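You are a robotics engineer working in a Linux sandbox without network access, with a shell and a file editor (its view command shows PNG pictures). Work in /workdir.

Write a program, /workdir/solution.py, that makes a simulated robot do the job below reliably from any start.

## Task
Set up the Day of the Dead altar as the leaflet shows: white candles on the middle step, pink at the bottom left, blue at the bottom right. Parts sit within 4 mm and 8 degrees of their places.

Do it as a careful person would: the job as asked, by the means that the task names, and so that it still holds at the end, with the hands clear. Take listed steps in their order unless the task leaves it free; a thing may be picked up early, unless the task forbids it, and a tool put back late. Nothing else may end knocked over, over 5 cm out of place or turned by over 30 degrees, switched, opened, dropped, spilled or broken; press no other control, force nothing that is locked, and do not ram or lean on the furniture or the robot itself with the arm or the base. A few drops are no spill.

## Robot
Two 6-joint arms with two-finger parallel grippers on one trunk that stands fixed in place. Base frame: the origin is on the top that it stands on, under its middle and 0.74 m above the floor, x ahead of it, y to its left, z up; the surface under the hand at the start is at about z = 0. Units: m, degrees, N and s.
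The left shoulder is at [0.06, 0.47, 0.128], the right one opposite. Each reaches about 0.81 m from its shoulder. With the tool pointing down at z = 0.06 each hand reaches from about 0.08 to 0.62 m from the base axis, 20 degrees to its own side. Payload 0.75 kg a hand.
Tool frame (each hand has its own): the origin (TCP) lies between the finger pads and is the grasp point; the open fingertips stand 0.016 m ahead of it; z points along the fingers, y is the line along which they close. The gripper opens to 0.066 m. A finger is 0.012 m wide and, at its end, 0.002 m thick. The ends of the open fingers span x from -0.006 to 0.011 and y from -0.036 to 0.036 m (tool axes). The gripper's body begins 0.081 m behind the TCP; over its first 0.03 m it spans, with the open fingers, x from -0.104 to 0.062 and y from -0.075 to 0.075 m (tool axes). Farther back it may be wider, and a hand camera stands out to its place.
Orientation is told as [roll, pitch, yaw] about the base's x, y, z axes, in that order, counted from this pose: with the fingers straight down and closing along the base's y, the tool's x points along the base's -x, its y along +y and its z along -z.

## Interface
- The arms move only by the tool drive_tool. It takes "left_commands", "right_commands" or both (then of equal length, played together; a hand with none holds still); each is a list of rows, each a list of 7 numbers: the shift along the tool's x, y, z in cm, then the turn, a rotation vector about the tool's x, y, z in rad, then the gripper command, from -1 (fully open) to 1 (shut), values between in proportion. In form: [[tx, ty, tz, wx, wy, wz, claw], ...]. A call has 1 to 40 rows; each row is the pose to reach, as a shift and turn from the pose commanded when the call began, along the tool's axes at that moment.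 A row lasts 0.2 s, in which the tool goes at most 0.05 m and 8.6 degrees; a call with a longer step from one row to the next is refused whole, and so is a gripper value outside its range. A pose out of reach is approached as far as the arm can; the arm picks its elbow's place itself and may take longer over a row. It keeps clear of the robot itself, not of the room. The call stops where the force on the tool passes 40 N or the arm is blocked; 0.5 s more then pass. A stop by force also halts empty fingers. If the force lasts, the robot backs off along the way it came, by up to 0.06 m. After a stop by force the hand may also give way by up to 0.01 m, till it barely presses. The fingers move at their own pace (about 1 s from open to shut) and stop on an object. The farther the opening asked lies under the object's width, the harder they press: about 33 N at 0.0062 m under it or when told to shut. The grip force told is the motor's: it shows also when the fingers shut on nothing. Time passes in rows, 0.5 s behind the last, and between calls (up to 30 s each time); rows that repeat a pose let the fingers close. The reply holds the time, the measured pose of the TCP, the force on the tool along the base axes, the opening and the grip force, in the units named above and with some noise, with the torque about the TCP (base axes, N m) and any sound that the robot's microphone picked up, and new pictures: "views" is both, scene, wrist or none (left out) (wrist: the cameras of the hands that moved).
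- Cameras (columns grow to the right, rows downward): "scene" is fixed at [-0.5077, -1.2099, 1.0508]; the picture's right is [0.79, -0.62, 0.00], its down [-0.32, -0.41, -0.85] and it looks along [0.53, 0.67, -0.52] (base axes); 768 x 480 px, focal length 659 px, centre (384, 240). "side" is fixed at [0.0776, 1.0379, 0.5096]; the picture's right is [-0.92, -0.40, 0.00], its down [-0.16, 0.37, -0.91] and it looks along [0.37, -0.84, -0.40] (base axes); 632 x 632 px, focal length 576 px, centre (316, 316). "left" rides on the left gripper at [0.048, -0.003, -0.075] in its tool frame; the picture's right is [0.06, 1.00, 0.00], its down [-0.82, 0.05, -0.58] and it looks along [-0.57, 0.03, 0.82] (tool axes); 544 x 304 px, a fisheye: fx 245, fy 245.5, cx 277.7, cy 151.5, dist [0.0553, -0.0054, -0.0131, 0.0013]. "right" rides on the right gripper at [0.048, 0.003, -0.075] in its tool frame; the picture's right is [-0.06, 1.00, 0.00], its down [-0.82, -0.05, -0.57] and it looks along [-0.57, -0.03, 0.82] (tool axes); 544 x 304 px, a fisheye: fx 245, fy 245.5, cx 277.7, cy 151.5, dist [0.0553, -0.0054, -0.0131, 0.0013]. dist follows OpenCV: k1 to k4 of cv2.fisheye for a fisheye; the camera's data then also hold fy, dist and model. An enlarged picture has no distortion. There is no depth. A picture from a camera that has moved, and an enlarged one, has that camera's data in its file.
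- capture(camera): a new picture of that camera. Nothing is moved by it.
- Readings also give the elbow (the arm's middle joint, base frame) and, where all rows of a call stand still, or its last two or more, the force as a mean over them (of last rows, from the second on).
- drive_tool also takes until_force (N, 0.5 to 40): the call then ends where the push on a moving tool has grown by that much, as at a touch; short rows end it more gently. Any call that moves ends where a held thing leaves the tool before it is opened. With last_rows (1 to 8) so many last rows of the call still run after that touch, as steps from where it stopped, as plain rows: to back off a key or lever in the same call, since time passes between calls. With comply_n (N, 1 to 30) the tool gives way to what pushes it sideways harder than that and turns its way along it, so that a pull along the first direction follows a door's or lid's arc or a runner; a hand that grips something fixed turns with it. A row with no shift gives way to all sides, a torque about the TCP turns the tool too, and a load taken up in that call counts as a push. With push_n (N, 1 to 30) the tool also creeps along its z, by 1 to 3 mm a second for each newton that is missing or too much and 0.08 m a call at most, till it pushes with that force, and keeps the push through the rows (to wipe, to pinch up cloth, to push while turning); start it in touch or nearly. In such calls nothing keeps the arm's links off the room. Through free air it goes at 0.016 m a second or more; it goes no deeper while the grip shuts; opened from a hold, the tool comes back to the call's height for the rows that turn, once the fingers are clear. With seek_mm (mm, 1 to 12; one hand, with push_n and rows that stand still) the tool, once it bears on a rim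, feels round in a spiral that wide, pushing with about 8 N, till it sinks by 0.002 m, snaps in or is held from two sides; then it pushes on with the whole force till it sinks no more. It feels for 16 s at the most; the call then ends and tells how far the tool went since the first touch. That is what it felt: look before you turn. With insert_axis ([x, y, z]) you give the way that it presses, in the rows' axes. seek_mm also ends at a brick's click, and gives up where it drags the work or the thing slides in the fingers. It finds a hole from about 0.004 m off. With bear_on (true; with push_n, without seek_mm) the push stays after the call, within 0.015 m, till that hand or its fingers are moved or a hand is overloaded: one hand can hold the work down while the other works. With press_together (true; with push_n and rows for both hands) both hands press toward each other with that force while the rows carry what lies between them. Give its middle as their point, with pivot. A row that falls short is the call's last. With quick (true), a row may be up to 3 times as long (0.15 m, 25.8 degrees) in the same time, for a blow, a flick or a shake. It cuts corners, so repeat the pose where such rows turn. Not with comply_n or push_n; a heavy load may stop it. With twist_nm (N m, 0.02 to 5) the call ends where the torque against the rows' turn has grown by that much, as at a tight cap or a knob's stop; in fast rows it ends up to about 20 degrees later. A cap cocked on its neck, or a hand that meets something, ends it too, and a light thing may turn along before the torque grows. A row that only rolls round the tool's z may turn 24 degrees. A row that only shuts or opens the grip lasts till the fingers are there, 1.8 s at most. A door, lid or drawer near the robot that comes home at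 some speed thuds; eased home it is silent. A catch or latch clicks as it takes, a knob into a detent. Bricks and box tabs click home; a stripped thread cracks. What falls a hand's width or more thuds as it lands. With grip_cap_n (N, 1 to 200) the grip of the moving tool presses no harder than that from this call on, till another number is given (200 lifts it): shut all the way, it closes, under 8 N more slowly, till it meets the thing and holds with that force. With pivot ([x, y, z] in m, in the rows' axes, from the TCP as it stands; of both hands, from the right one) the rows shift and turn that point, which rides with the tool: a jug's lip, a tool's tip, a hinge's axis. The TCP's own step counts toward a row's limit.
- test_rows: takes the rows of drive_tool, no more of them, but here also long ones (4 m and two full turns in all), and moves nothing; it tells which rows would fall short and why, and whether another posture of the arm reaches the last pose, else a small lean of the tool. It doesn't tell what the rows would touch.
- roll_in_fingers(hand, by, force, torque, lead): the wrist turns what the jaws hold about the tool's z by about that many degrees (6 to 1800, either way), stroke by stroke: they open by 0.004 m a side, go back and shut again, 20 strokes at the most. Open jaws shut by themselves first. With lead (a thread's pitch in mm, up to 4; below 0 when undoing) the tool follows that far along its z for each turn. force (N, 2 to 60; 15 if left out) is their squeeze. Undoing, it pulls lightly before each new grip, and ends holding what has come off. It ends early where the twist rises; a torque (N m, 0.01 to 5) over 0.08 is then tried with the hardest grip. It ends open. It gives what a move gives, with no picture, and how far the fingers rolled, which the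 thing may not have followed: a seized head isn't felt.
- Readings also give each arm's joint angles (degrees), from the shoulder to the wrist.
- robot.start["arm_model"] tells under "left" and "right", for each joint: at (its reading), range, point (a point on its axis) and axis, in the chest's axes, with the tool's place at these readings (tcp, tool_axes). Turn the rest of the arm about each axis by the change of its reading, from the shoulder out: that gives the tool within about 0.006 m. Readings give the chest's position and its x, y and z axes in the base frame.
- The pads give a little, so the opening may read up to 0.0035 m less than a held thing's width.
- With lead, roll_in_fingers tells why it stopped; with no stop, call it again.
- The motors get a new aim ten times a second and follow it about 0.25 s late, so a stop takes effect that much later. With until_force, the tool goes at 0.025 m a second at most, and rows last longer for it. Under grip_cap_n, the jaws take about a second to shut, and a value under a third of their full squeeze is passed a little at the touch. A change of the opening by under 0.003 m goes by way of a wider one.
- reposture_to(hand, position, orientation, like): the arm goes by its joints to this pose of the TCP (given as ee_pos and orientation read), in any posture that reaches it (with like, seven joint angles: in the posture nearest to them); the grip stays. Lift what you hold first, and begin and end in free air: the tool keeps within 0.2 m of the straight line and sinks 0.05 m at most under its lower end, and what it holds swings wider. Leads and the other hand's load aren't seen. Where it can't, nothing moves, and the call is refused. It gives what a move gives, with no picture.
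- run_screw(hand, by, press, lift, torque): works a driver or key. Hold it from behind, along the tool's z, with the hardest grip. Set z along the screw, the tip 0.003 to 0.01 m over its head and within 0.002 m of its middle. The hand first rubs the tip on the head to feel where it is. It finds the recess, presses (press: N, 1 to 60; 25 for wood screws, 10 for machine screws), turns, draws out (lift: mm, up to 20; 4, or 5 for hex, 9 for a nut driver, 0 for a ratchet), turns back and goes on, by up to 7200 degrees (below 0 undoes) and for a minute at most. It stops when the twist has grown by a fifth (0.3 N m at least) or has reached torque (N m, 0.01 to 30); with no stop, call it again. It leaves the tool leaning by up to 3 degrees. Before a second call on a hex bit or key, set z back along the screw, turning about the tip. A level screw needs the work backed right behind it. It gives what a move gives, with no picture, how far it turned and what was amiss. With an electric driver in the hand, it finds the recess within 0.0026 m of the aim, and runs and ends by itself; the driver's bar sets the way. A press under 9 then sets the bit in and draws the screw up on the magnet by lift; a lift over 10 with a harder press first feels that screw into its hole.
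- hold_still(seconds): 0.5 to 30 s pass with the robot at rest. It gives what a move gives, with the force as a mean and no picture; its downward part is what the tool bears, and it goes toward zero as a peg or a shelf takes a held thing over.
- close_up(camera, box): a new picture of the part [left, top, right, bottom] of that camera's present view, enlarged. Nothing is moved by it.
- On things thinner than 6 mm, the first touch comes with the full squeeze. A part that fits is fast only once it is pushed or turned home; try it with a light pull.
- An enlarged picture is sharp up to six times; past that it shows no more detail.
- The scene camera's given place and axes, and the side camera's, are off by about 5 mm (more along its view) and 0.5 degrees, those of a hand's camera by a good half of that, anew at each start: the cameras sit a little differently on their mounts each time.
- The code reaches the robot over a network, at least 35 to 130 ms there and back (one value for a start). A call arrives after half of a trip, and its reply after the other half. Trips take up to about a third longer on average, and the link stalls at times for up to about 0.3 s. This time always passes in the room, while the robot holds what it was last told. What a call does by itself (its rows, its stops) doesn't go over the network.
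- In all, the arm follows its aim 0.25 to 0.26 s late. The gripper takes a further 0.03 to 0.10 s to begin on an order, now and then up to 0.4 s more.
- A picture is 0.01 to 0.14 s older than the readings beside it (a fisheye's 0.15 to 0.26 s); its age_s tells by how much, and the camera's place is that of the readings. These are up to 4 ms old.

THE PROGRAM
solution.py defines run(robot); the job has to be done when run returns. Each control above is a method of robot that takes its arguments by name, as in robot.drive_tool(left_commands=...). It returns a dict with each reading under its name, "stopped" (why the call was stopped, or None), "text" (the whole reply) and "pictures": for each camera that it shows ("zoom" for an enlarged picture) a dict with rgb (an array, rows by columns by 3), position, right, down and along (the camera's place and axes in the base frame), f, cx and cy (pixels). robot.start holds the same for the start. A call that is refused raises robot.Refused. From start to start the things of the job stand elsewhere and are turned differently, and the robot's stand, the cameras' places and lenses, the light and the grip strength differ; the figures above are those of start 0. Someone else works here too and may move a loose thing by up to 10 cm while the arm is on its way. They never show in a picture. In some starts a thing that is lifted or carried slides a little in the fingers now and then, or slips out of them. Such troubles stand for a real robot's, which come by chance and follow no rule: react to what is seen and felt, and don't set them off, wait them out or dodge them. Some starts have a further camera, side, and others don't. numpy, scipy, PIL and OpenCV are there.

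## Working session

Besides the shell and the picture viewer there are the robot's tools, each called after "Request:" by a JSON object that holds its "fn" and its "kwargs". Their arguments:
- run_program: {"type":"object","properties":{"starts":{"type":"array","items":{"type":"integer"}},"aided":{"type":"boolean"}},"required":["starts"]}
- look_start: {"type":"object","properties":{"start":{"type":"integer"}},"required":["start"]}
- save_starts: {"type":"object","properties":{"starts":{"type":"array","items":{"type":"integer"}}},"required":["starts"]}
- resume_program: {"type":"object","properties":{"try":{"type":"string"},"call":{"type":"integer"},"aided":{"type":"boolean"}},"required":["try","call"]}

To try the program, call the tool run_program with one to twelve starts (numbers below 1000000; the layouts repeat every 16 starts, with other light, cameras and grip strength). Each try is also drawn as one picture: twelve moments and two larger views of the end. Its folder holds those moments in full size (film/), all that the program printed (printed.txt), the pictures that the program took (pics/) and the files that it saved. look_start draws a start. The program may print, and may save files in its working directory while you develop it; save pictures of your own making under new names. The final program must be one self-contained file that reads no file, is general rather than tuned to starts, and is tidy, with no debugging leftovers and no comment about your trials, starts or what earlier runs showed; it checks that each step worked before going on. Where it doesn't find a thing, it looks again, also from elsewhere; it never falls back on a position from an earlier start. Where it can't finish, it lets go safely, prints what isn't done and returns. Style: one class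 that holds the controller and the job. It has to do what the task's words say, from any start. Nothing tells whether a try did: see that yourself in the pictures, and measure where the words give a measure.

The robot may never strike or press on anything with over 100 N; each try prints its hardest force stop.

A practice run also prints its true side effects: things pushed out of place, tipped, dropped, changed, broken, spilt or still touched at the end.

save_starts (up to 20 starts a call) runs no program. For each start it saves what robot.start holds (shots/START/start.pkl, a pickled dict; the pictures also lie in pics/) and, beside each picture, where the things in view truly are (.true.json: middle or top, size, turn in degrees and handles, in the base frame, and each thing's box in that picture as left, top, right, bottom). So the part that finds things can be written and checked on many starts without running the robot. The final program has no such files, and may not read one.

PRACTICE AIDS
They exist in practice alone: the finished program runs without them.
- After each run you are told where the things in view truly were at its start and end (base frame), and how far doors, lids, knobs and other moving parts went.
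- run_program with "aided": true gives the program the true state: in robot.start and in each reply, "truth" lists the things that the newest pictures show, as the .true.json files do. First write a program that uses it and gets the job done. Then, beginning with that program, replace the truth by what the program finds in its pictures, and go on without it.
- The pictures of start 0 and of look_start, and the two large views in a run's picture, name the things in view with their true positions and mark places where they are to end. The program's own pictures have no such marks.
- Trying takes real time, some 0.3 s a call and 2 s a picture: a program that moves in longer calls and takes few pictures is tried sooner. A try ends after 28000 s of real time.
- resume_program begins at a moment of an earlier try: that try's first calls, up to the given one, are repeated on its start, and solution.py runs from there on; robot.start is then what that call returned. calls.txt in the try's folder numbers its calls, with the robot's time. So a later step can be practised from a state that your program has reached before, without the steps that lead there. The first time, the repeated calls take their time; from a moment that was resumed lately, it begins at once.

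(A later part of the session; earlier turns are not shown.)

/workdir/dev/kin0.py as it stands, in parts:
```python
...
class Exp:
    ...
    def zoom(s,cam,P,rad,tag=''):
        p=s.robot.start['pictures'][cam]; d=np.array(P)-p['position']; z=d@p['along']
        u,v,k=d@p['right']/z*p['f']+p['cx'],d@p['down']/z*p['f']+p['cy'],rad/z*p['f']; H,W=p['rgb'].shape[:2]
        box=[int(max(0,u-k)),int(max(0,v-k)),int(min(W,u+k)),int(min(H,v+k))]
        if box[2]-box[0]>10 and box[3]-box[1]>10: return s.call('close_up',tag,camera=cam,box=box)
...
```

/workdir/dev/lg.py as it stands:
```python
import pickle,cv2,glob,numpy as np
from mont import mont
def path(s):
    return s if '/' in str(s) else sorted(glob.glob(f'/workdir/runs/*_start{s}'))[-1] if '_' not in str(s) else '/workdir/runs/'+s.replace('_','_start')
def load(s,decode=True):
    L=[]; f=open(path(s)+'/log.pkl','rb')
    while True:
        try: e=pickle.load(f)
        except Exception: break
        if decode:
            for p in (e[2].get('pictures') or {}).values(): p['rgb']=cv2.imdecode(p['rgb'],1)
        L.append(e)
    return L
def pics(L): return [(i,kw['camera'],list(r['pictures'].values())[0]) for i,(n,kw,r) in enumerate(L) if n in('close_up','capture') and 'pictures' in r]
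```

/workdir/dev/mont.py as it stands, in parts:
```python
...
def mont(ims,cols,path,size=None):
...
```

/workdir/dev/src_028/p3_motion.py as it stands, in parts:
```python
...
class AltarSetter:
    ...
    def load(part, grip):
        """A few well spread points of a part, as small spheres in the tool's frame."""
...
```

Request:
{"fn": "run_program", "kwargs": {"starts": [200,201,202,203,204,205,206,207,208,209,210,211], "aided": false}}

```text
start 200: the program ran to its end; ended at 1142 s after 451 calls; force stops 0; side effects: none; picture: runs/029_start200/film.png
truly, at the start (base frame, m): wooden cross middle [0.325, -0.227, 0.084], turned -91.0 degrees; clay candlestick middle [0.206, 0.492, 0.022], turned -169.0 degrees; altar candle middle [0.251, -0.151, 0.052], turned -91.0 degrees; clay candlestick middle [-0.052, 0.313, 0.022], turned 155.0 degrees; altar candle middle [0.249, -0.251, 0.052], turned -91.0 degrees; clay candlestick middle [0.408, 0.177, 0.022], turned 48.0 degrees; altar candle middle [0.248, -0.301, 0.052], turned -91.0 degrees; clay candlestick middle [0.268, 0.62, 0.022], turned -179.0 degrees; altar candle middle [0.25, -0.201, 0.052], turned -91.0 degrees; bud vase middle [0.186, 0.6, 0.029], turned 141.0 degrees; paper marigold middle [0.448, -0.203, 0.014], turned -3.0 degrees; bud vase middle [0.134, 0.347, 0.029], turned 178.0 degrees; paper marigold middle [0.488, 0.037, 0.014], turned 86.0 degrees; cane arch middle [0.367, 0.498, 0.117], turned -90.0 degrees; vine ring middle [0.256, 0.411, 0.008], turned -107.0 degrees; gourd bowl middle [0.106, -0.259, 0.021], turned 68.0 degrees
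truly, at the end (base frame, m): wooden cross middle [0.31, 0.12, 0.136], turned 90.0 degrees; clay candlestick middle [0.13, 0.256, 0.049], turned 86.0 degrees; altar candle middle [0.226, 0.215, 0.127], turned -82.0 degrees; clay candlestick middle [0.13, -0.015, 0.049], turned -177.0 degrees; altar candle middle [0.225, 0.026, 0.127], turned -93.0 degrees; clay candlestick middle [0.225, 0.026, 0.081], turned -132.0 degrees; altar candle middle [0.13, 0.256, 0.095], turned 30.0 degrees; clay candlestick middle [0.225, 0.215, 0.081], turned 21.0 degrees; altar candle middle [0.13, -0.014, 0.095], turned -69.0 degrees; bud vase middle [0.303, 0.19, 0.12], turned -147.0 degrees; paper marigold middle [0.303, 0.19, 0.157], turned 67.0 degrees; bud vase middle [0.302, 0.05, 0.12], turned 90.0 degrees; paper marigold middle [0.302, 0.05, 0.157], turned 56.0 degrees; cane arch middle [0.34, 0.12, 0.169], turned -90.0 degrees; vine ring middle [0.224, 0.12, 0.067], turned 179.0 degrees; gourd bowl middle [0.224, 0.12, 0.088], turned -173.0 degrees
The altar is set up.

start 201: the program ran to its end; ended at 1232 s after 469 calls; force stops 0; side effects: none; picture: runs/029_start201/film.png
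truly, at the start (base frame, m): wooden cross middle [0.487, -0.299, 0.084], turned -92.0 degrees; clay candlestick middle [0.286, 0.525, 0.022], turned 34.0 degrees; altar candle middle [0.415, -0.222, 0.052], turned -92.0 degrees; clay candlestick middle [0.292, 0.303, 0.022], turned 14.0 degrees; altar candle middle [0.411, -0.321, 0.052], turned -92.0 degrees; clay candlestick middle [0.249, 0.443, 0.022], turned -162.0 degrees; altar candle middle [0.409, -0.371, 0.052], turned -92.0 degrees; clay candlestick middle [0.115, 0.223, 0.022], turned 26.0 degrees; altar candle middle [0.413, -0.271, 0.052], turned -92.0 degrees; bud vase middle [0.426, 0.422, 0.029], turned 85.0 degrees; paper marigold middle [0.529, -0.112, 0.013], turned -179.0 degrees; bud vase middle [0.381, 0.539, 0.029], turned -93.0 degrees; paper marigold middle [0.577, -0.174, 0.013], turned 160.0 degrees; cane arch middle [0.528, 0.454, 0.117], turned -90.0 degrees; vine ring middle [0.428, 0.319, 0.008], turned -98.0 degrees; gourd bowl middle [0.217, -0.34, 0.021], turned 87.0 degrees
truly, at the end (base frame, m): wooden cross middle [0.46, 0.07, 0.136], turned 90.0 degrees; clay candlestick middle [0.373, -0.025, 0.081], turned -176.0 degrees; altar candle middle [0.376, 0.164, 0.127], turned 17.0 degrees; clay candlestick middle [0.376, 0.164, 0.081], turned -29.0 degrees; altar candle middle [0.374, -0.025, 0.127], turned -106.0 degrees; clay candlestick middle [0.28, -0.066, 0.049], turned 18.0 degrees; altar candle middle [0.28, 0.204, 0.095], turned -135.0 degrees; clay candlestick middle [0.28, 0.204, 0.049], turned 61.0 degrees; altar candle middle [0.28, -0.065, 0.095], turned -62.0 degrees; bud vase middle [0.453, -0.002, 0.12], turned 33.0 degrees; paper marigold middle [0.453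, -0.001, 0.157], turned 133.0 degrees; bud vase middle [0.451, 0.138, 0.12], turned -2.0 degrees; paper marigold middle [0.452, 0.139, 0.157], turned 132.0 degrees; cane arch middle [0.49, 0.07, 0.169], turned -90.0 degrees; vine ring middle [0.374, 0.072, 0.067], turned 99.0 degrees; gourd bowl middle [0.374, 0.072, 0.088], turned -152.0 degrees
The altar is set up.

start 202: the program ran to its end; ended at 1181 s after 494 calls; force stops 0; side effects: none; picture: runs/029_start202/film.png
truly, at the start (base frame, m): wooden cross middle [0.454, -0.372, 0.084], turned -91.0 degrees; clay candlestick middle [0.381, 0.254, 0.022], turned 94.0 degrees; altar candle middle [0.381, -0.295, 0.052], turned -91.0 degrees; clay candlestick middle [0.276, 0.228, 0.022], turned 68.0 degrees; altar candle middle [0.379, -0.395, 0.052], turned -91.0 degrees; clay candlestick middle [0.146, 0.203, 0.022], turned 118.0 degrees; altar candle middle [0.378, -0.445, 0.052], turned -91.0 degrees; clay candlestick middle [0.358, 0.432, 0.022], turned -59.0 degrees; altar candle middle [0.38, -0.345, 0.052], turned -91.0 degrees; bud vase middle [0.147, 0.339, 0.029], turned -162.0 degrees; paper marigold middle [0.656, -0.486, 0.013], turned -61.0 degrees; bud vase middle [0.208, 0.095, 0.029], turned -168.0 degrees; paper marigold middle [0.431, -0.262, 0.032], turned 146.0 degrees; cane arch middle [0.531, 0.338, 0.117], turned -92.0 degrees; vine ring middle [0.591, -0.053, 0.008], turned 90.0 degrees; gourd bowl middle [0.241, -0.462, 0.021], turned -68.0 degrees
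truly, at the end (base frame, m): wooden cross middle [0.46, -0.03, 0.136], turned -89.0 degrees; clay candlestick middle [0.376, 0.066, 0.081], turned 50.0 degrees; altar candle middle [0.376, 0.066, 0.127], turned -14.0 degrees; clay candlestick middle [0.281, 0.104, 0.049], turned 55.0 degrees; altar candle middle [0.376, -0.125, 0.127], turned -133.0 degrees; clay candlestick middle [0.375, -0.125, 0.081], turned 68.0 degrees; altar candle middle [0.281, 0.105, 0.095], turned 18.0 degrees; clay candlestick middle [0.281, -0.165, 0.049], turned 168.0 degrees; altar candle middle [0.281, -0.164, 0.095], turned -53.0 degrees; bud vase middle [0.452, 0.04, 0.12], turned 125.0 degrees; paper marigold middle [0.452, -0.101, 0.157], turned 77.0 degrees; bud vase middle [0.453, -0.1, 0.12], turned -151.0 degrees; paper marigold middle [0.452, 0.041, 0.157], turned -74.0 degrees; cane arch middle [0.49, -0.03, 0.169], turned -90.0 degrees; vine ring middle [0.374, -0.031, 0.067], turned -110.0 degrees; gourd bowl middle [0.374, -0.031, 0.088], turned 83.0 degrees
The altar is set up.

start 203: the program ran to its end; ended at 1225 s after 485 calls; force stops 0; side effects: none; picture: runs/029_start203/film.png
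truly, at the start (base frame, m): wooden cross middle [0.484, -0.236, 0.084], turned -91.0 degrees; clay candlestick middle [0.358, 0.522, 0.022], turned 120.0 degrees; altar candle middle [0.41, -0.16, 0.052], turned -91.0 degrees; clay candlestick middle [0.347, 0.287, 0.022], turned 146.0 degrees; altar candle middle [0.408, -0.26, 0.052], turned -91.0 degrees; clay candlestick middle [0.349, 0.405, 0.022], turned -55.0 degrees; altar candle middle [0.407, -0.31, 0.052], turned -91.0 degrees; clay candlestick middle [0.145, 0.323, 0.022], turned -35.0 degrees; altar candle middle [0.409, -0.21, 0.052], turned -91.0 degrees; bud vase middle [0.239, 0.305, 0.029], turned 119.0 degrees; paper marigold middle [0.416, -0.416, 0.014], turned 89.0 degrees; bud vase middle [0.448, 0.445, 0.029], turned 0.0 degrees; paper marigold middle [0.601, -0.22, 0.014], turned -165.0 degrees; cane arch middle [0.532, 0.433, 0.117], turned -88.0 degrees; vine ring middle [0.447, 0.327, 0.008], turned -81.0 degrees; gourd bowl middle [0.2, -0.318, 0.021], turned 133.0 degrees
truly, at the end (base frame, m): wooden cross middle [0.46, 0.07, 0.136], turned 89.0 degrees; clay candlestick middle [0.375, -0.024, 0.081], turned 148.0 degrees; altar candle middle [0.376, 0.165, 0.127], turned -4.0 degrees; clay candlestick middle [0.376, 0.165, 0.081], turned 131.0 degrees; altar candle middle [0.375, -0.024, 0.127], turned -107.0 degrees; clay candlestick middle [0.28, 0.204, 0.049], turned -85.0 degrees; altar candle middle [0.281, 0.204, 0.095], turned 29.0 degrees; clay candlestick middle [0.281, -0.064, 0.049], turned -170.0 degrees; altar candle middle [0.281, -0.064, 0.095], turned -66.0 degrees; bud vase middle [0.453, 0.14, 0.12], turned -88.0 degrees; paper marigold middle [0.453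, 0.14, 0.157], turned 105.0 degrees; bud vase middle [0.452, 0.0, 0.12], turned 91.0 degrees; paper marigold middle [0.453, 0.0, 0.157], turned 161.0 degrees; cane arch middle [0.49, 0.07, 0.169], turned -90.0 degrees; vine ring middle [0.375, 0.07, 0.067], turned 114.0 degrees; gourd bowl middle [0.375, 0.07, 0.088], turned -106.0 degrees
The altar is set up.

start 204: the program ran to its end; ended at 1310 s after 506 calls; force stops 0; side effects: none; picture: runs/029_start204/film.png
truly, at the start (base frame, m): wooden cross middle [0.465, -0.287, 0.084], turned -92.0 degrees; clay candlestick middle [0.307, 0.251, 0.022], turned 31.0 degrees; altar candle middle [0.392, -0.209, 0.052], turned -92.0 degrees; clay candlestick middle [0.102, 0.18, 0.022], turned -102.0 degrees; altar candle middle [0.389, -0.309, 0.052], turned -92.0 degrees; clay candlestick middle [0.204, 0.054, 0.022], turned 174.0 degrees; altar candle middle [0.387, -0.359, 0.052], turned -92.0 degrees; clay candlestick middle [0.224, 0.326, 0.022], turned -29.0 degrees; altar candle middle [0.391, -0.259, 0.052], turned -92.0 degrees; bud vase middle [0.252, 0.405, 0.029], turned 98.0 degrees; paper marigold middle [0.586, -0.321, 0.014], turned -147.0 degrees; bud vase middle [0.435, 0.255, 0.029], turned 165.0 degrees; paper marigold middle [0.611, -0.192, 0.014], turned 107.0 degrees; cane arch middle [0.51, 0.367, 0.117], turned -92.0 degrees; vine ring middle [0.604, -0.037, 0.008], turned 145.0 degrees; gourd bowl middle [0.412, -0.526, 0.021], turned 124.0 degrees
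truly, at the end (base frame, m): wooden cross middle [0.46, 0.019, 0.136], turned 90.0 degrees; clay candlestick middle [0.281, 0.155, 0.049], turned 16.0 degrees; altar candle middle [0.375, 0.114, 0.127], turned 2.0 degrees; clay candlestick middle [0.374, -0.075, 0.081], turned -120.0 degrees; altar candle middle [0.374, -0.074, 0.127], turned -117.0 degrees; clay candlestick middle [0.374, 0.113, 0.081], turned 145.0 degrees; altar candle middle [0.281, 0.155, 0.095], turned 31.0 degrees; clay candlestick middle [0.28, -0.116, 0.049], turned -164.0 degrees; altar candle middle [0.28, -0.115, 0.095], turned -59.0 degrees; bud vase middle [0.453, 0.09, 0.12], turned -129.0 degrees; paper marigold middle [0.453, 0.09, 0.157], turned 111.0 degrees; bud vase middle [0.452, -0.05, 0.12], turned -136.0 degrees; paper marigold middle [0.452, -0.05, 0.157], turned 146.0 degrees; cane arch middle [0.49, 0.02, 0.169], turned -90.0 degrees; vine ring middle [0.375, 0.019, 0.067], turned -48.0 degrees; gourd bowl middle [0.376, 0.019, 0.088], turned -150.0 degrees
The altar is set up.

start 205: the program ran to its end; ended at 1323 s after 518 calls; force stops 0; side effects: none; picture: runs/029_start205/film.png
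truly, at the start (base frame, m): wooden cross middle [0.408, -0.155, 0.084], turned -78.0 degrees; clay candlestick middle [0.209, 0.077, 0.022], turned 18.0 degrees; altar candle middle [0.319, -0.098, 0.052], turned -78.0 degrees; clay candlestick middle [0.194, 0.334, 0.022], turned 38.0 degrees; altar candle middle [0.34, -0.196, 0.052], turned -78.0 degrees; clay candlestick middle [0.566, 0.143, 0.022], turned 45.0 degrees; altar candle middle [0.351, -0.245, 0.052], turned -78.0 degrees; clay candlestick middle [0.399, 0.355, 0.022], turned 152.0 degrees; altar candle middle [0.329, -0.147, 0.052], turned -78.0 degrees; bud vase middle [0.182, 0.559, 0.029], turned 18.0 degrees; paper marigold middle [0.513, -0.167, 0.014], turned -4.0 degrees; bud vase middle [0.334, 0.479, 0.029], turned -40.0 degrees; paper marigold middle [0.618, -0.063, 0.014], turned -112.0 degrees; cane arch middle [0.526, 0.47, 0.117], turned -90.0 degrees; vine ring middle [0.232, 0.424, 0.008], turned 86.0 degrees; gourd bowl middle [0.119, -0.038, 0.021], turned -85.0 degrees
truly, at the end (base frame, m): wooden cross middle [0.46, 0.12, 0.136], turned 90.0 degrees; clay candlestick middle [0.375, 0.024, 0.081], turned 7.0 degrees; altar candle middle [0.375, 0.215, 0.127], turned -60.0 degrees; clay candlestick middle [0.28, 0.256, 0.049], turned 35.0 degrees; altar candle middle [0.376, 0.024, 0.127], turned -107.0 degrees; clay candlestick middle [0.28, -0.015, 0.049], turned 75.0 degrees; altar candle middle [0.28, 0.256, 0.095], turned -139.0 degrees; clay candlestick middle [0.375, 0.215, 0.081], turned 91.0 degrees; altar candle middle [0.281, -0.015, 0.095], turned -74.0 degrees; bud vase middle [0.452, 0.189, 0.12], turned 81.0 degrees; paper marigold middle [0.452, 0.189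, 0.157], turned 75.0 degrees; bud vase middle [0.453, 0.05, 0.12], turned 85.0 degrees; paper marigold middle [0.452, 0.051, 0.157], turned 125.0 degrees; cane arch middle [0.49, 0.12, 0.169], turned -90.0 degrees; vine ring middle [0.376, 0.121, 0.067], turned -6.0 degrees; gourd bowl middle [0.376, 0.122, 0.088], turned -68.0 degrees
The altar is set up.

start 206: the program ran to its end; ended at 1082 s after 446 calls; force stops 0; side effects: none; picture: runs/029_start206/film.png
truly, at the start (base frame, m): wooden cross middle [0.439, -0.284, 0.084], turned -81.0 degrees; clay candlestick middle [0.311, 0.514, 0.022], turned 106.0 degrees; altar candle middle [0.354, -0.221, 0.052], turned -81.0 degrees; clay candlestick middle [0.073, 0.265, 0.022], turned -140.0 degrees; altar candle middle [0.369, -0.32, 0.052], turned -81.0 degrees; clay candlestick middle [0.257, 0.314, 0.022], turned 115.0 degrees; altar candle middle [0.377, -0.369, 0.052], turned -81.0 degrees; clay candlestick middle [0.134, 0.17, 0.022], turned 86.0 degrees; altar candle middle [0.362, -0.271, 0.052], turned -81.0 degrees; bud vase middle [0.238, 0.409, 0.029], turned 51.0 degrees; paper marigold middle [0.041, -0.129, 0.014], turned 84.0 degrees; bud vase middle [0.143, 0.236, 0.029], turned -2.0 degrees; paper marigold middle [0.57, -0.142, 0.014], turned 171.0 degrees; cane arch middle [0.471, 0.39, 0.117], turned -88.0 degrees; vine ring middle [0.547, -0.025, 0.008], turned 102.0 degrees; gourd bowl middle [0.243, -0.398, 0.021], turned -107.0 degrees
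truly, at the end (base frame, m): wooden cross middle [0.41, 0.02, 0.136], turned -90.0 degrees; clay candlestick middle [0.325, -0.075, 0.081], turned -45.0 degrees; altar candle middle [0.326, 0.114, 0.127], turned 27.0 degrees; clay candlestick middle [0.231, -0.116, 0.049], turned 100.0 degrees; altar candle middle [0.325, -0.075, 0.127], turned -91.0 degrees; clay candlestick middle [0.231, 0.154, 0.049], turned 101.0 degrees; altar candle middle [0.231, 0.155, 0.095], turned 16.0 degrees; clay candlestick middle [0.325, 0.114, 0.081], turned 86.0 degrees; altar candle middle [0.231, -0.115, 0.095], turned -55.0 degrees; bud vase middle [0.403, 0.089, 0.12], turned -177.0 degrees; paper marigold middle [0.403, 0.088, 0.157], turned 111.0 degrees; bud vase middle [0.403, -0.05, 0.12], turned -56.0 degrees; paper marigold middle [0.403, -0.05, 0.157], turned 168.0 degrees; cane arch middle [0.44, 0.019, 0.169], turned -90.0 degrees; vine ring middle [0.324, 0.02, 0.067], turned 34.0 degrees; gourd bowl middle [0.324, 0.02, 0.088], turned 41.0 degrees
The altar is set up.

start 207: the program ran to its end; ended at 1091 s after 446 calls; force stops 0; side effects: none; picture: runs/029_start207/film.png
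truly, at the start (base frame, m): wooden cross middle [0.526, -0.232, 0.084], turned -87.0 degrees; clay candlestick middle [0.409, 0.416, 0.022], turned 25.0 degrees; altar candle middle [0.447, -0.161, 0.052], turned -87.0 degrees; clay candlestick middle [0.438, 0.569, 0.022], turned 87.0 degrees; altar candle middle [0.453, -0.261, 0.052], turned -87.0 degrees; clay candlestick middle [0.611, 0.077, 0.022], turned 91.0 degrees; altar candle middle [0.456, -0.311, 0.052], turned -87.0 degrees; clay candlestick middle [0.32, 0.337, 0.022], turned -67.0 degrees; altar candle middle [0.45, -0.211, 0.052], turned -87.0 degrees; bud vase middle [0.45, 0.497, 0.029], turned 16.0 degrees; paper marigold middle [0.314, -0.142, 0.013], turned 115.0 degrees; bud vase middle [0.175, 0.343, 0.029], turned -67.0 degrees; paper marigold middle [0.114, -0.091, 0.014], turned 70.0 degrees; cane arch middle [0.515, 0.405, 0.117], turned -90.0 degrees; vine ring middle [0.411, 0.302, 0.008], turned -69.0 degrees; gourd bowl middle [0.227, -0.357, 0.021], turned 9.0 degrees
truly, at the end (base frame, m): wooden cross middle [0.46, 0.069, 0.136], turned -90.0 degrees; clay candlestick middle [0.28, -0.065, 0.049], turned -30.0 degrees; altar candle middle [0.376, 0.165, 0.127], turned -14.0 degrees; clay candlestick middle [0.375, -0.025, 0.081], turned 103.0 degrees; altar candle middle [0.375, -0.025, 0.127], turned -108.0 degrees; clay candlestick middle [0.375, 0.164, 0.081], turned 2.0 degrees; altar candle middle [0.28, 0.206, 0.095], turned -131.0 degrees; clay candlestick middle [0.28, 0.205, 0.049], turned -85.0 degrees; altar candle middle [0.28, -0.065, 0.095], turned -59.0 degrees; bud vase middle [0.452, 0.0, 0.12], turned -27.0 degrees; paper marigold middle [0.452,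 -0.001, 0.157], turned 90.0 degrees; bud vase middle [0.452, 0.14, 0.12], turned -173.0 degrees; paper marigold middle [0.452, 0.14, 0.157], turned 97.0 degrees; cane arch middle [0.487, 0.07, 0.169], turned -90.0 degrees; vine ring middle [0.376, 0.07, 0.067], turned 96.0 degrees; gourd bowl middle [0.376, 0.069, 0.088], turned 149.0 degrees
The altar is set up.

start 208: the program ran to its end; ended at 1234 s after 471 calls; force stops 0; side effects: none; picture: runs/029_start208/film.png
truly, at the start (base frame, m): wooden cross middle [0.46, -0.274, 0.084], turned -62.0 degrees; clay candlestick middle [0.356, 0.316, 0.022], turned 100.0 degrees; altar candle middle [0.359, -0.242, 0.052], turned -62.0 degrees; clay candlestick middle [0.117, 0.228, 0.022], turned 128.0 degrees; altar candle middle [0.405, -0.331, 0.052], turned -62.0 degrees; clay candlestick middle [0.297, 0.457, 0.022], turned -173.0 degrees; altar candle middle [0.429, -0.375, 0.052], turned -62.0 degrees; clay candlestick middle [0.199, 0.293, 0.022], turned 178.0 degrees; altar candle middle [0.382, -0.287, 0.052], turned -62.0 degrees; bud vase middle [0.293, 0.538, 0.029], turned 17.0 degrees; paper marigold middle [0.536, -0.383, 0.013], turned 163.0 degrees; bud vase middle [0.407, 0.502, 0.029], turned -172.0 degrees; paper marigold middle [0.666, -0.046, 0.014], turned 90.0 degrees; cane arch middle [0.507, 0.428, 0.117], turned -91.0 degrees; vine ring middle [0.6, 0.125, 0.008], turned 144.0 degrees; gourd bowl middle [0.212, -0.315, 0.021], turned 22.0 degrees
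truly, at the end (base frame, m): wooden cross middle [0.46, 0.07, 0.136], turned 90.0 degrees; clay candlestick middle [0.376, 0.165, 0.081], turned 56.0 degrees; altar candle middle [0.376, 0.165, 0.127], turned 49.0 degrees; clay candlestick middle [0.279, -0.064, 0.049], turned 78.0 degrees; altar candle middle [0.375, -0.024, 0.127], turned 44.0 degrees; clay candlestick middle [0.375, -0.024, 0.081], turned -6.0 degrees; altar candle middle [0.281, 0.206, 0.095], turned -107.0 degrees; clay candlestick middle [0.281, 0.206, 0.049], turned -122.0 degrees; altar candle middle [0.279, -0.064, 0.095], turned -34.0 degrees; bud vase middle [0.453, 0.14, 0.12], turned 107.0 degrees; paper marigold middle [0.452, 0.141, 0.157], turned 177.0 degrees; bud vase middle [0.453, -0.001, 0.12], turned -95.0 degrees; paper marigold middle [0.453, 0.0, 0.157], turned 52.0 degrees; cane arch middle [0.49, 0.07, 0.169], turned -90.0 degrees; vine ring middle [0.375, 0.07, 0.067], turned -158.0 degrees; gourd bowl middle [0.375, 0.07, 0.088], turned 128.0 degrees
The altar is set up.

start 209: the program ran to its end; ended at 1095 s after 463 calls; force stops 0; side effects: none; picture: runs/029_start209/film.png
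truly, at the start (base frame, m): wooden cross middle [0.377, -0.361, 0.084], turned -103.0 degrees; clay candlestick middle [0.108, 0.091, 0.022], turned 124.0 degrees; altar candle middle [0.32, -0.272, 0.052], turned -103.0 degrees; clay candlestick middle [0.22, 0.5, 0.022], turned -151.0 degrees; altar candle middle [0.298, -0.369, 0.052], turned -103.0 degrees; clay candlestick middle [0.193, 0.366, 0.022], turned 25.0 degrees; altar candle middle [0.287, -0.418, 0.052], turned -103.0 degrees; clay candlestick middle [0.131, 0.267, 0.022], turned -70.0 degrees; altar candle middle [0.309, -0.32, 0.052], turned -103.0 degrees; bud vase middle [0.041, 0.214, 0.029], turned -98.0 degrees; paper marigold middle [0.51, -0.081, 0.014], turned 84.0 degrees; bud vase middle [0.3, 0.456, 0.029], turned -33.0 degrees; paper marigold middle [0.197, -0.186, 0.027], turned 140.0 degrees; cane arch middle [0.412, 0.345, 0.117], turned -89.0 degrees; vine ring middle [0.309, 0.297, 0.008], turned 109.0 degrees; gourd bowl middle [0.179, -0.329, 0.021], turned 28.0 degrees
truly, at the end (base frame, m): wooden cross middle [0.36, 0.02, 0.136], turned -89.0 degrees; clay candlestick middle [0.274, -0.074, 0.081], turned -178.0 degrees; altar candle middle [0.275, 0.115, 0.127], turned -103.0 degrees; clay candlestick middle [0.18, -0.114, 0.049], turned -15.0 degrees; altar candle middle [0.274, -0.074, 0.127], turned -102.0 degrees; clay candlestick middle [0.18, 0.155, 0.049], turned -21.0 degrees; altar candle middle [0.18, 0.155, 0.095], turned 61.0 degrees; clay candlestick middle [0.275, 0.114, 0.081], turned -130.0 degrees; altar candle middle [0.181, -0.114, 0.095], turned -62.0 degrees; bud vase middle [0.352, -0.05, 0.12], turned 175.0 degrees; paper marigold middle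 [0.352, -0.05, 0.157], turned 78.0 degrees; bud vase middle [0.352, 0.09, 0.12], turned 74.0 degrees; paper marigold middle [0.352, 0.091, 0.157], turned -62.0 degrees; cane arch middle [0.39, 0.02, 0.169], turned -90.0 degrees; vine ring middle [0.274, 0.021, 0.067], turned 50.0 degrees; gourd bowl middle [0.274, 0.021, 0.088], turned 138.0 degrees
The altar is set up.

start 210: the program ran to its end; ended at 1361 s after 510 calls; force stops 0; side effects: none; picture: runs/029_start210/film.png
truly, at the start (base frame, m): wooden cross middle [0.436, -0.225, 0.084], turned -96.0 degrees; clay candlestick middle [0.214, 0.284, 0.022], turned 3.0 degrees; altar candle middle [0.369, -0.142, 0.052], turned -96.0 degrees; clay candlestick middle [0.238, 0.353, 0.022], turned -23.0 degrees; altar candle middle [0.359, -0.242, 0.052], turned -96.0 degrees; clay candlestick middle [0.312, 0.321, 0.022], turned 145.0 degrees; altar candle middle [0.353, -0.291, 0.052], turned -96.0 degrees; clay candlestick middle [0.354, 0.577, 0.022], turned -152.0 degrees; altar candle middle [0.364, -0.192, 0.052], turned -96.0 degrees; bud vase middle [0.217, 0.536, 0.029], turned -39.0 degrees; paper marigold middle [0.681, -0.277, 0.014], turned 29.0 degrees; bud vase middle [0.349, 0.447, 0.029], turned -23.0 degrees; paper marigold middle [0.604, -0.12, 0.013], turned -16.0 degrees; cane arch middle [0.517, 0.442, 0.117], turned -92.0 degrees; vine ring middle [0.603, -0.001, 0.008], turned 13.0 degrees; gourd bowl middle [0.403, -0.479, 0.021], turned -24.0 degrees
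truly, at the end (base frame, m): wooden cross middle [0.46, 0.07, 0.136], turned 90.0 degrees; clay candlestick middle [0.281, 0.205, 0.049], turned 4.0 degrees; altar candle middle [0.376, 0.166, 0.127], turned -107.0 degrees; clay candlestick middle [0.28, -0.065, 0.049], turned 173.0 degrees; altar candle middle [0.376, -0.025, 0.127], turned -105.0 degrees; clay candlestick middle [0.376, -0.026, 0.081], turned -155.0 degrees; altar candle middle [0.281, 0.206, 0.095], turned -157.0 degrees; clay candlestick middle [0.376, 0.166, 0.081], turned 117.0 degrees; altar candle middle [0.28, -0.064, 0.095], turned -91.0 degrees; bud vase middle [0.452, 0.139, 0.12], turned 53.0 degrees; paper marigold middle [0.45, 0.139, 0.157], turned 85.0 degrees; bud vase middle [0.451, 0.0, 0.12], turned -150.0 degrees; paper marigold middle [0.452, 0.0, 0.157], turned 59.0 degrees; cane arch middle [0.49, 0.07, 0.169], turned -90.0 degrees; vine ring middle [0.375, 0.07, 0.067], turned 128.0 degrees; gourd bowl middle [0.375, 0.07, 0.088], turned 101.0 degrees
The altar is set up.

start 211: the program ran to its end; ended at 1277 s after 492 calls; force stops 0; side effects: none; picture: runs/029_start211/film.png
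truly, at the start (base frame, m): wooden cross middle [0.449, -0.184, 0.084], turned -87.0 degrees; clay candlestick middle [0.112, 0.04, 0.022], turned -152.0 degrees; altar candle middle [0.371, -0.112, 0.052], turned -87.0 degrees; clay candlestick middle [0.311, 0.436, 0.022], turned 54.0 degrees; altar candle middle [0.376, -0.212, 0.052], turned -87.0 degrees; clay candlestick middle [0.049, 0.172, 0.022], turned 107.0 degrees; altar candle middle [0.378, -0.262, 0.052], turned -87.0 degrees; clay candlestick middle [0.139, 0.58, 0.022], turned -44.0 degrees; altar candle middle [0.373, -0.162, 0.052], turned -87.0 degrees; bud vase middle [0.275, 0.33, 0.029], turned 118.0 degrees; paper marigold middle [0.177, -0.279, 0.014], turned -135.0 degrees; bud vase middle [0.489, 0.268, 0.029], turned 168.0 degrees; paper marigold middle [0.303, -0.351, 0.013], turned -115.0 degrees; cane arch middle [0.483, 0.45, 0.117], turned -94.0 degrees; vine ring middle [0.502, 0.17, 0.008], turned 165.0 degrees; gourd bowl middle [0.199, -0.133, 0.021], turned -88.0 degrees
truly, at the end (base frame, m): wooden cross middle [0.41, 0.12, 0.136], turned 90.0 degrees; clay candlestick middle [0.326, 0.215, 0.081], turned -138.0 degrees; altar candle middle [0.326, 0.215, 0.127], turned -83.0 degrees; clay candlestick middle [0.23, 0.255, 0.049], turned 25.0 degrees; altar candle middle [0.326, 0.024, 0.127], turned -106.0 degrees; clay candlestick middle [0.326, 0.024, 0.081], turned 169.0 degrees; altar candle middle [0.231, 0.256, 0.095], turned -133.0 degrees; clay candlestick middle [0.23, -0.015, 0.049], turned 90.0 degrees; altar candle middle [0.23, -0.015, 0.095], turned -61.0 degrees; bud vase middle [0.401, 0.189, 0.12], turned 36.0 degrees; paper marigold middle [0.4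, 0.188, 0.157], turned 112.0 degrees; bud vase middle [0.403, 0.05, 0.12], turned -34.0 degrees; paper marigold middle [0.403, 0.048, 0.157], turned 91.0 degrees; cane arch middle [0.44, 0.12, 0.169], turned -90.0 degrees; vine ring middle [0.327, 0.121, 0.067], turned 178.0 degrees; gourd bowl middle [0.326, 0.121, 0.088], turned -64.0 degrees
The altar is set up.
```

```bash
cd /workdir; ls runs/029_start200 runs/029_start200/film; ls runs/029_start200/pics | tail -8; cat runs/029_start200/printed.txt; tail -5 runs/029_start200/calls.txt | cut -c1-300; cat dev/mont.py; cat dev/dv.py | head -60; cat runs/029_start200/pics/$(ls runs/029_start200/pics | grep zoom.json | tail -1)
```

```text
runs/029_start200:
calls.txt
film
film.png
pics
printed.txt
solution.py

runs/029_start200/film:
00_0s.png
01_40s.png
02_63s.png
03_109s.png
04_196s.png
05_276s.png
06_350s.png
07_498s.png
08_700s.png
09_914s.png
10_1016s.png
11_1142s.png
491_zoom.json
491_zoom.png
497_zoom.json
497_zoom.png
499_zoom.json
499_zoom.png
503_zoom.json
503_zoom.png
The altar is set up.
447 1127.8 s close_up
448 1133.0 s drive_tool
449 1137.5 s drive_tool
450 1137.6 s close_up
451 1142.1 s drive_tool
import pickle,numpy as np,cv2,sys
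def mont(ims,cols,path,size=None):
    if size is None: size=(max(i.shape[1] for i in ims),max(i.shape[0] for i in ims))
    rows=(len(ims)+cols-1)//cols
    M=np.zeros((rows*size[1],cols*size[0],3),np.uint8)
    for k,i in enumerate(ims):
        s=min(size[0]/i.shape[1],size[1]/i.shape[0])
        if s!=1: i=cv2.resize(i,(int(i.shape[1]*s),int(i.shape[0]*s)),interpolation=cv2.INTER_AREA if s<1 else cv2.INTER_CUBIC)
        r,c=divmod(k,cols); M[r*size[1]:r*size[1]+i.shape[0],c*size[0]:c*size[0]+i.shape[1]]=i
    cv2.imwrite(path,M[...,::-1])
import glob,time,sys,os
os.environ.setdefault('OMP_NUM_THREADS','1'); os.environ.setdefault('OPENBLAS_NUM_THREADS','1')
_src=''.join(open(f).read() for f in sorted(glob.glob('/workdir/dev/src/p*.py')))
_fn='/tmp/cur%d.py'%os.getpid(); open(_fn,'w').write(_src)
exec(compile(_src,_fn,'exec'))
import pickle
import lg
from mont import mont
np.set_printoptions(precision=2,suppress=True,linewidth=220)
cv2.setNumThreads(1)
TRUTH=pickle.load(open('/workdir/dev/truth.pkl','rb'))
def draw(view,things,only=None,z=1):
    im=cv2.resize(view.rgb,None,fx=z,fy=z,interpolation=cv2.INTER_CUBIC)
    for t in only or things:
        for u in (outline(view,t,[o for o in things if o is not t])[1]+.5)*z: im[int(u[1]),int(u[0])]=(255,0,0) if t.kind not in('vase','plate') else (255,255,0)
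    return im
def frames_of(s):
    L=lg.load(s); A=AltarSetter(Record(Refused=KeyError,start=L[0][2])); out=[]
    for n,kw,r in L[1:]:
        if 'left_ee_pos' in r: last=r
        if n in('close_up','capture'): out.append((kw['camera'],list(r['pictures'].values())[0],last))
    return A,out
def cal(s):
    pose,arms,cams,V=pickle.load(open(f'/tmp/cal{s}.pkl','rb'))
    A=AltarSetter(Record(Refused=KeyError,start=pickle.load(open(f'/workdir/shots/{int(s)%16}/start.pkl','rb'))))
    for a,b in zip(A.arms,arms): vars(a).update(vars(b))
    for k in cams: vars(A.cameras[k]).update(vars(cams[k]))
    A.altar=thing('altar',pose); A.things=[A.altar]
    for v in V.values(): A.aim_view(v); A.balance(v)
    A.views=[V[i] for i in sorted(V)]
    return A
NM={'wooden cross':'cross','clay candlestick':'candlestick','altar candle':'candle','bud vase':'vase','paper marigold':'marigold','cane arch':'arch','vine ring':'ring','gourd bowl':'bowl','clay saucer':'plate'}
def world(s):
    A=cal(s); A.find_table(A.views); A.things+=[thing(k,p) for k,p in pickle.load(open(f'/tmp/things{s}.pkl','rb'))[1:]]
    return A
def label(v,things,robot,A,D):
    px=lattice(v,4); d=rays(v,px.reshape(-1,2)); e=v.pose[:3,3]; lab=np.where(A.on_table(floor_spots(v,d),20),0,999); dep=np.full(len(d),np.inf); names={0:('table',0)}
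    for i,t in enumerate(things+robot):
        z,c=cast([t],e,d); m=z<dep; dep[m]=z[m]; lab[m]=(i+1)*20+c[m]
        if t.kind not in('link','finger','mast','pedestal'):
            for k in set(c[m]): names[(i+1)*20+k]=(t.kind,int(k))
    lab=lab.reshape(px.shape[:2]).astype('f4'); ok=cv2.morphologyEx(lab,cv2.MORPH_GRADIENT,cv2.getStructuringElement(cv2.MORPH_CROSS,(3,3)))==0
    T=(log_colour(sample(v.rgb,px))-v.white)@TONES
    for k,n in names.items():
        x=T[ok&(lab==k)]; D.setdefault(n,[]).append(x[np.random.permutation(len(x))[:150]])
def gmm(x,k):
    x=x[np.random.permutation(len(x))[:8000]]; o=np.array_split(x[x[:,0].argsort()],k); m=np.array([np.median(a,0) for a in o]); s=np.array([a.std(0) for a in o]); w=np.ones(k)/k
    for _ in range(40):
        d=(((x[:,None]-m)/s)**2).sum(2); p=w*(1+d/8)**-5.5/s.prod(1); r=p/(p.sum(1,keepdims=True)+.5); u=r*11/(8+d); w=r.sum(0)/r.sum()
        m=u.T@x/u.sum(0)[:,None]; s=np.sqrt((u[...,None]*(x[:,None]-m)**2).sum(0)/r.sum(0)[:,None])
    return ' | '.join('%.2f %s %s'%a for a in zip(w,m,s))
def show_colours(D):
    ims=[]
    for n,x in sorted(D.items(),key=lambda a:a[0][1]):
        x=np.vstack(x)
        if len(x)<30: continue
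        print(n,len(x),gmm(x,2)); im=np.full((200,400,3),255,'u1'); im[100]=200; im[:,100]=200; im[:,200]=0; im[:,300]=200; im[-1]=0; im[:,-1]=0
        c=np.clip(np.exp(x@inv(TONES)+5.4)-10,0,255)
        im[np.clip(100-x[:,2]*80,0,199).astype(int),np.clip(100+x[:,1]*100,0,199).astype(int)]=c
        im[np.clip(20-x[:,0]*60,0,199).astype(int),np.clip(300+(x[:,2] if n[1] in(1,2,5,6,7) else x[:,1])*100,200,399).astype(int)]=c
{"position": [0.2125, -0.1319, 0.3186], "right": [-0.9921, 0.0865, 0.0899], "down": [0.1154, 0.3615, 0.9252], "along": [0.0475, 0.9283, -0.3686], "f": 268.2, "cx": 272.3, "cy": 386.1, "age_s": 0.22}
```

View /workdir/runs/029_start204/film.png

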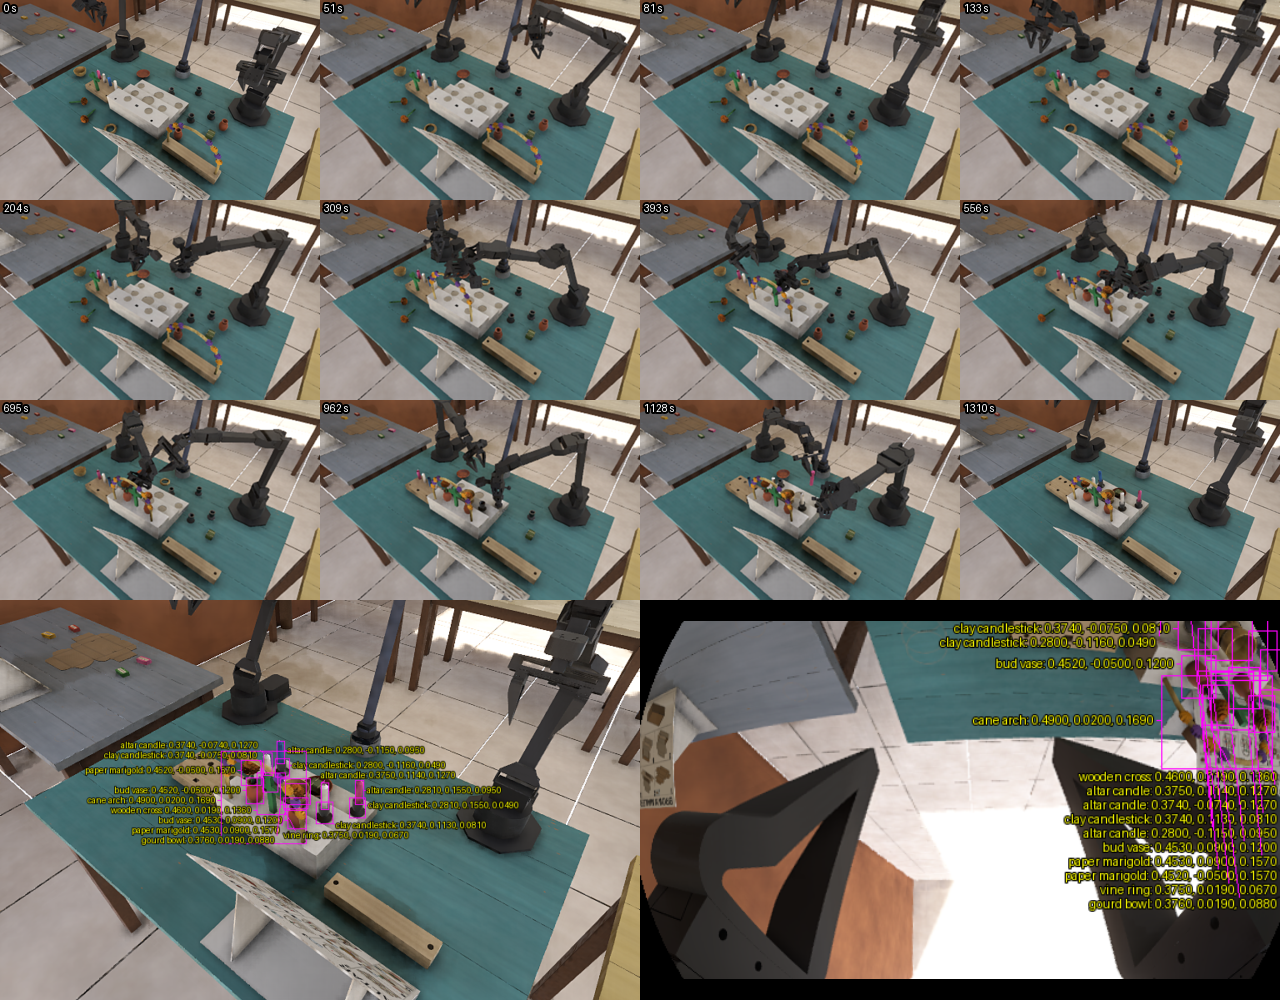

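```bash
cd /workdir/dev; cat > endpics.py <<'EOF'
import sys,glob,json,cv2,numpy as np
from mont import mont
FC=[(230,70),(130,20),(230,70),(180,120),(230,120),(180,120),(180,120),(230,-30),(80,120),(230,70),(230,-30),(230,70),(230,20),(230,120),(180,20),(230,70)]
run=sys.argv[1]; out={-3:[],-1:[],-2:[]}
for d in sorted(glob.glob(f'/workdir/runs/{run}_start*')):
    s=int(d.split('start')[1]); fx,fy=FC[s%16]
    P=sorted(glob.glob(d+'/pics/*zoom.png'))
    for k in out:
        j=json.load(open(P[k][:-3]+'json')); im=cv2.imread(P[k])[...,::-1]
        R=np.array([j['right'],j['down'],j['along']]); p=R@(np.array([fx+110,fy,90])/1000-j['position'])
        u,v=j['cx']+j['f']*p[0]/p[2],j['cy']+j['f']*p[1]/p[2]; r=j['f']*.23/p[2]
        M=np.array([[240/r,0,240-u*240/r],[0,240/r,190-v*240/r]])
        c=cv2.warpAffine(np.ascontiguousarray(im),M,(480,380),flags=cv2.INTER_CUBIC)
        cv2.putText(c,str(s),(4,18),0,.6,(255,255,0),2); out[k].append(c)
for k in out: mont(out[k],4,f'/tmp/end{-k}.png')
EOF
python - 029 < endpics.py
```

```text
(no output)
```

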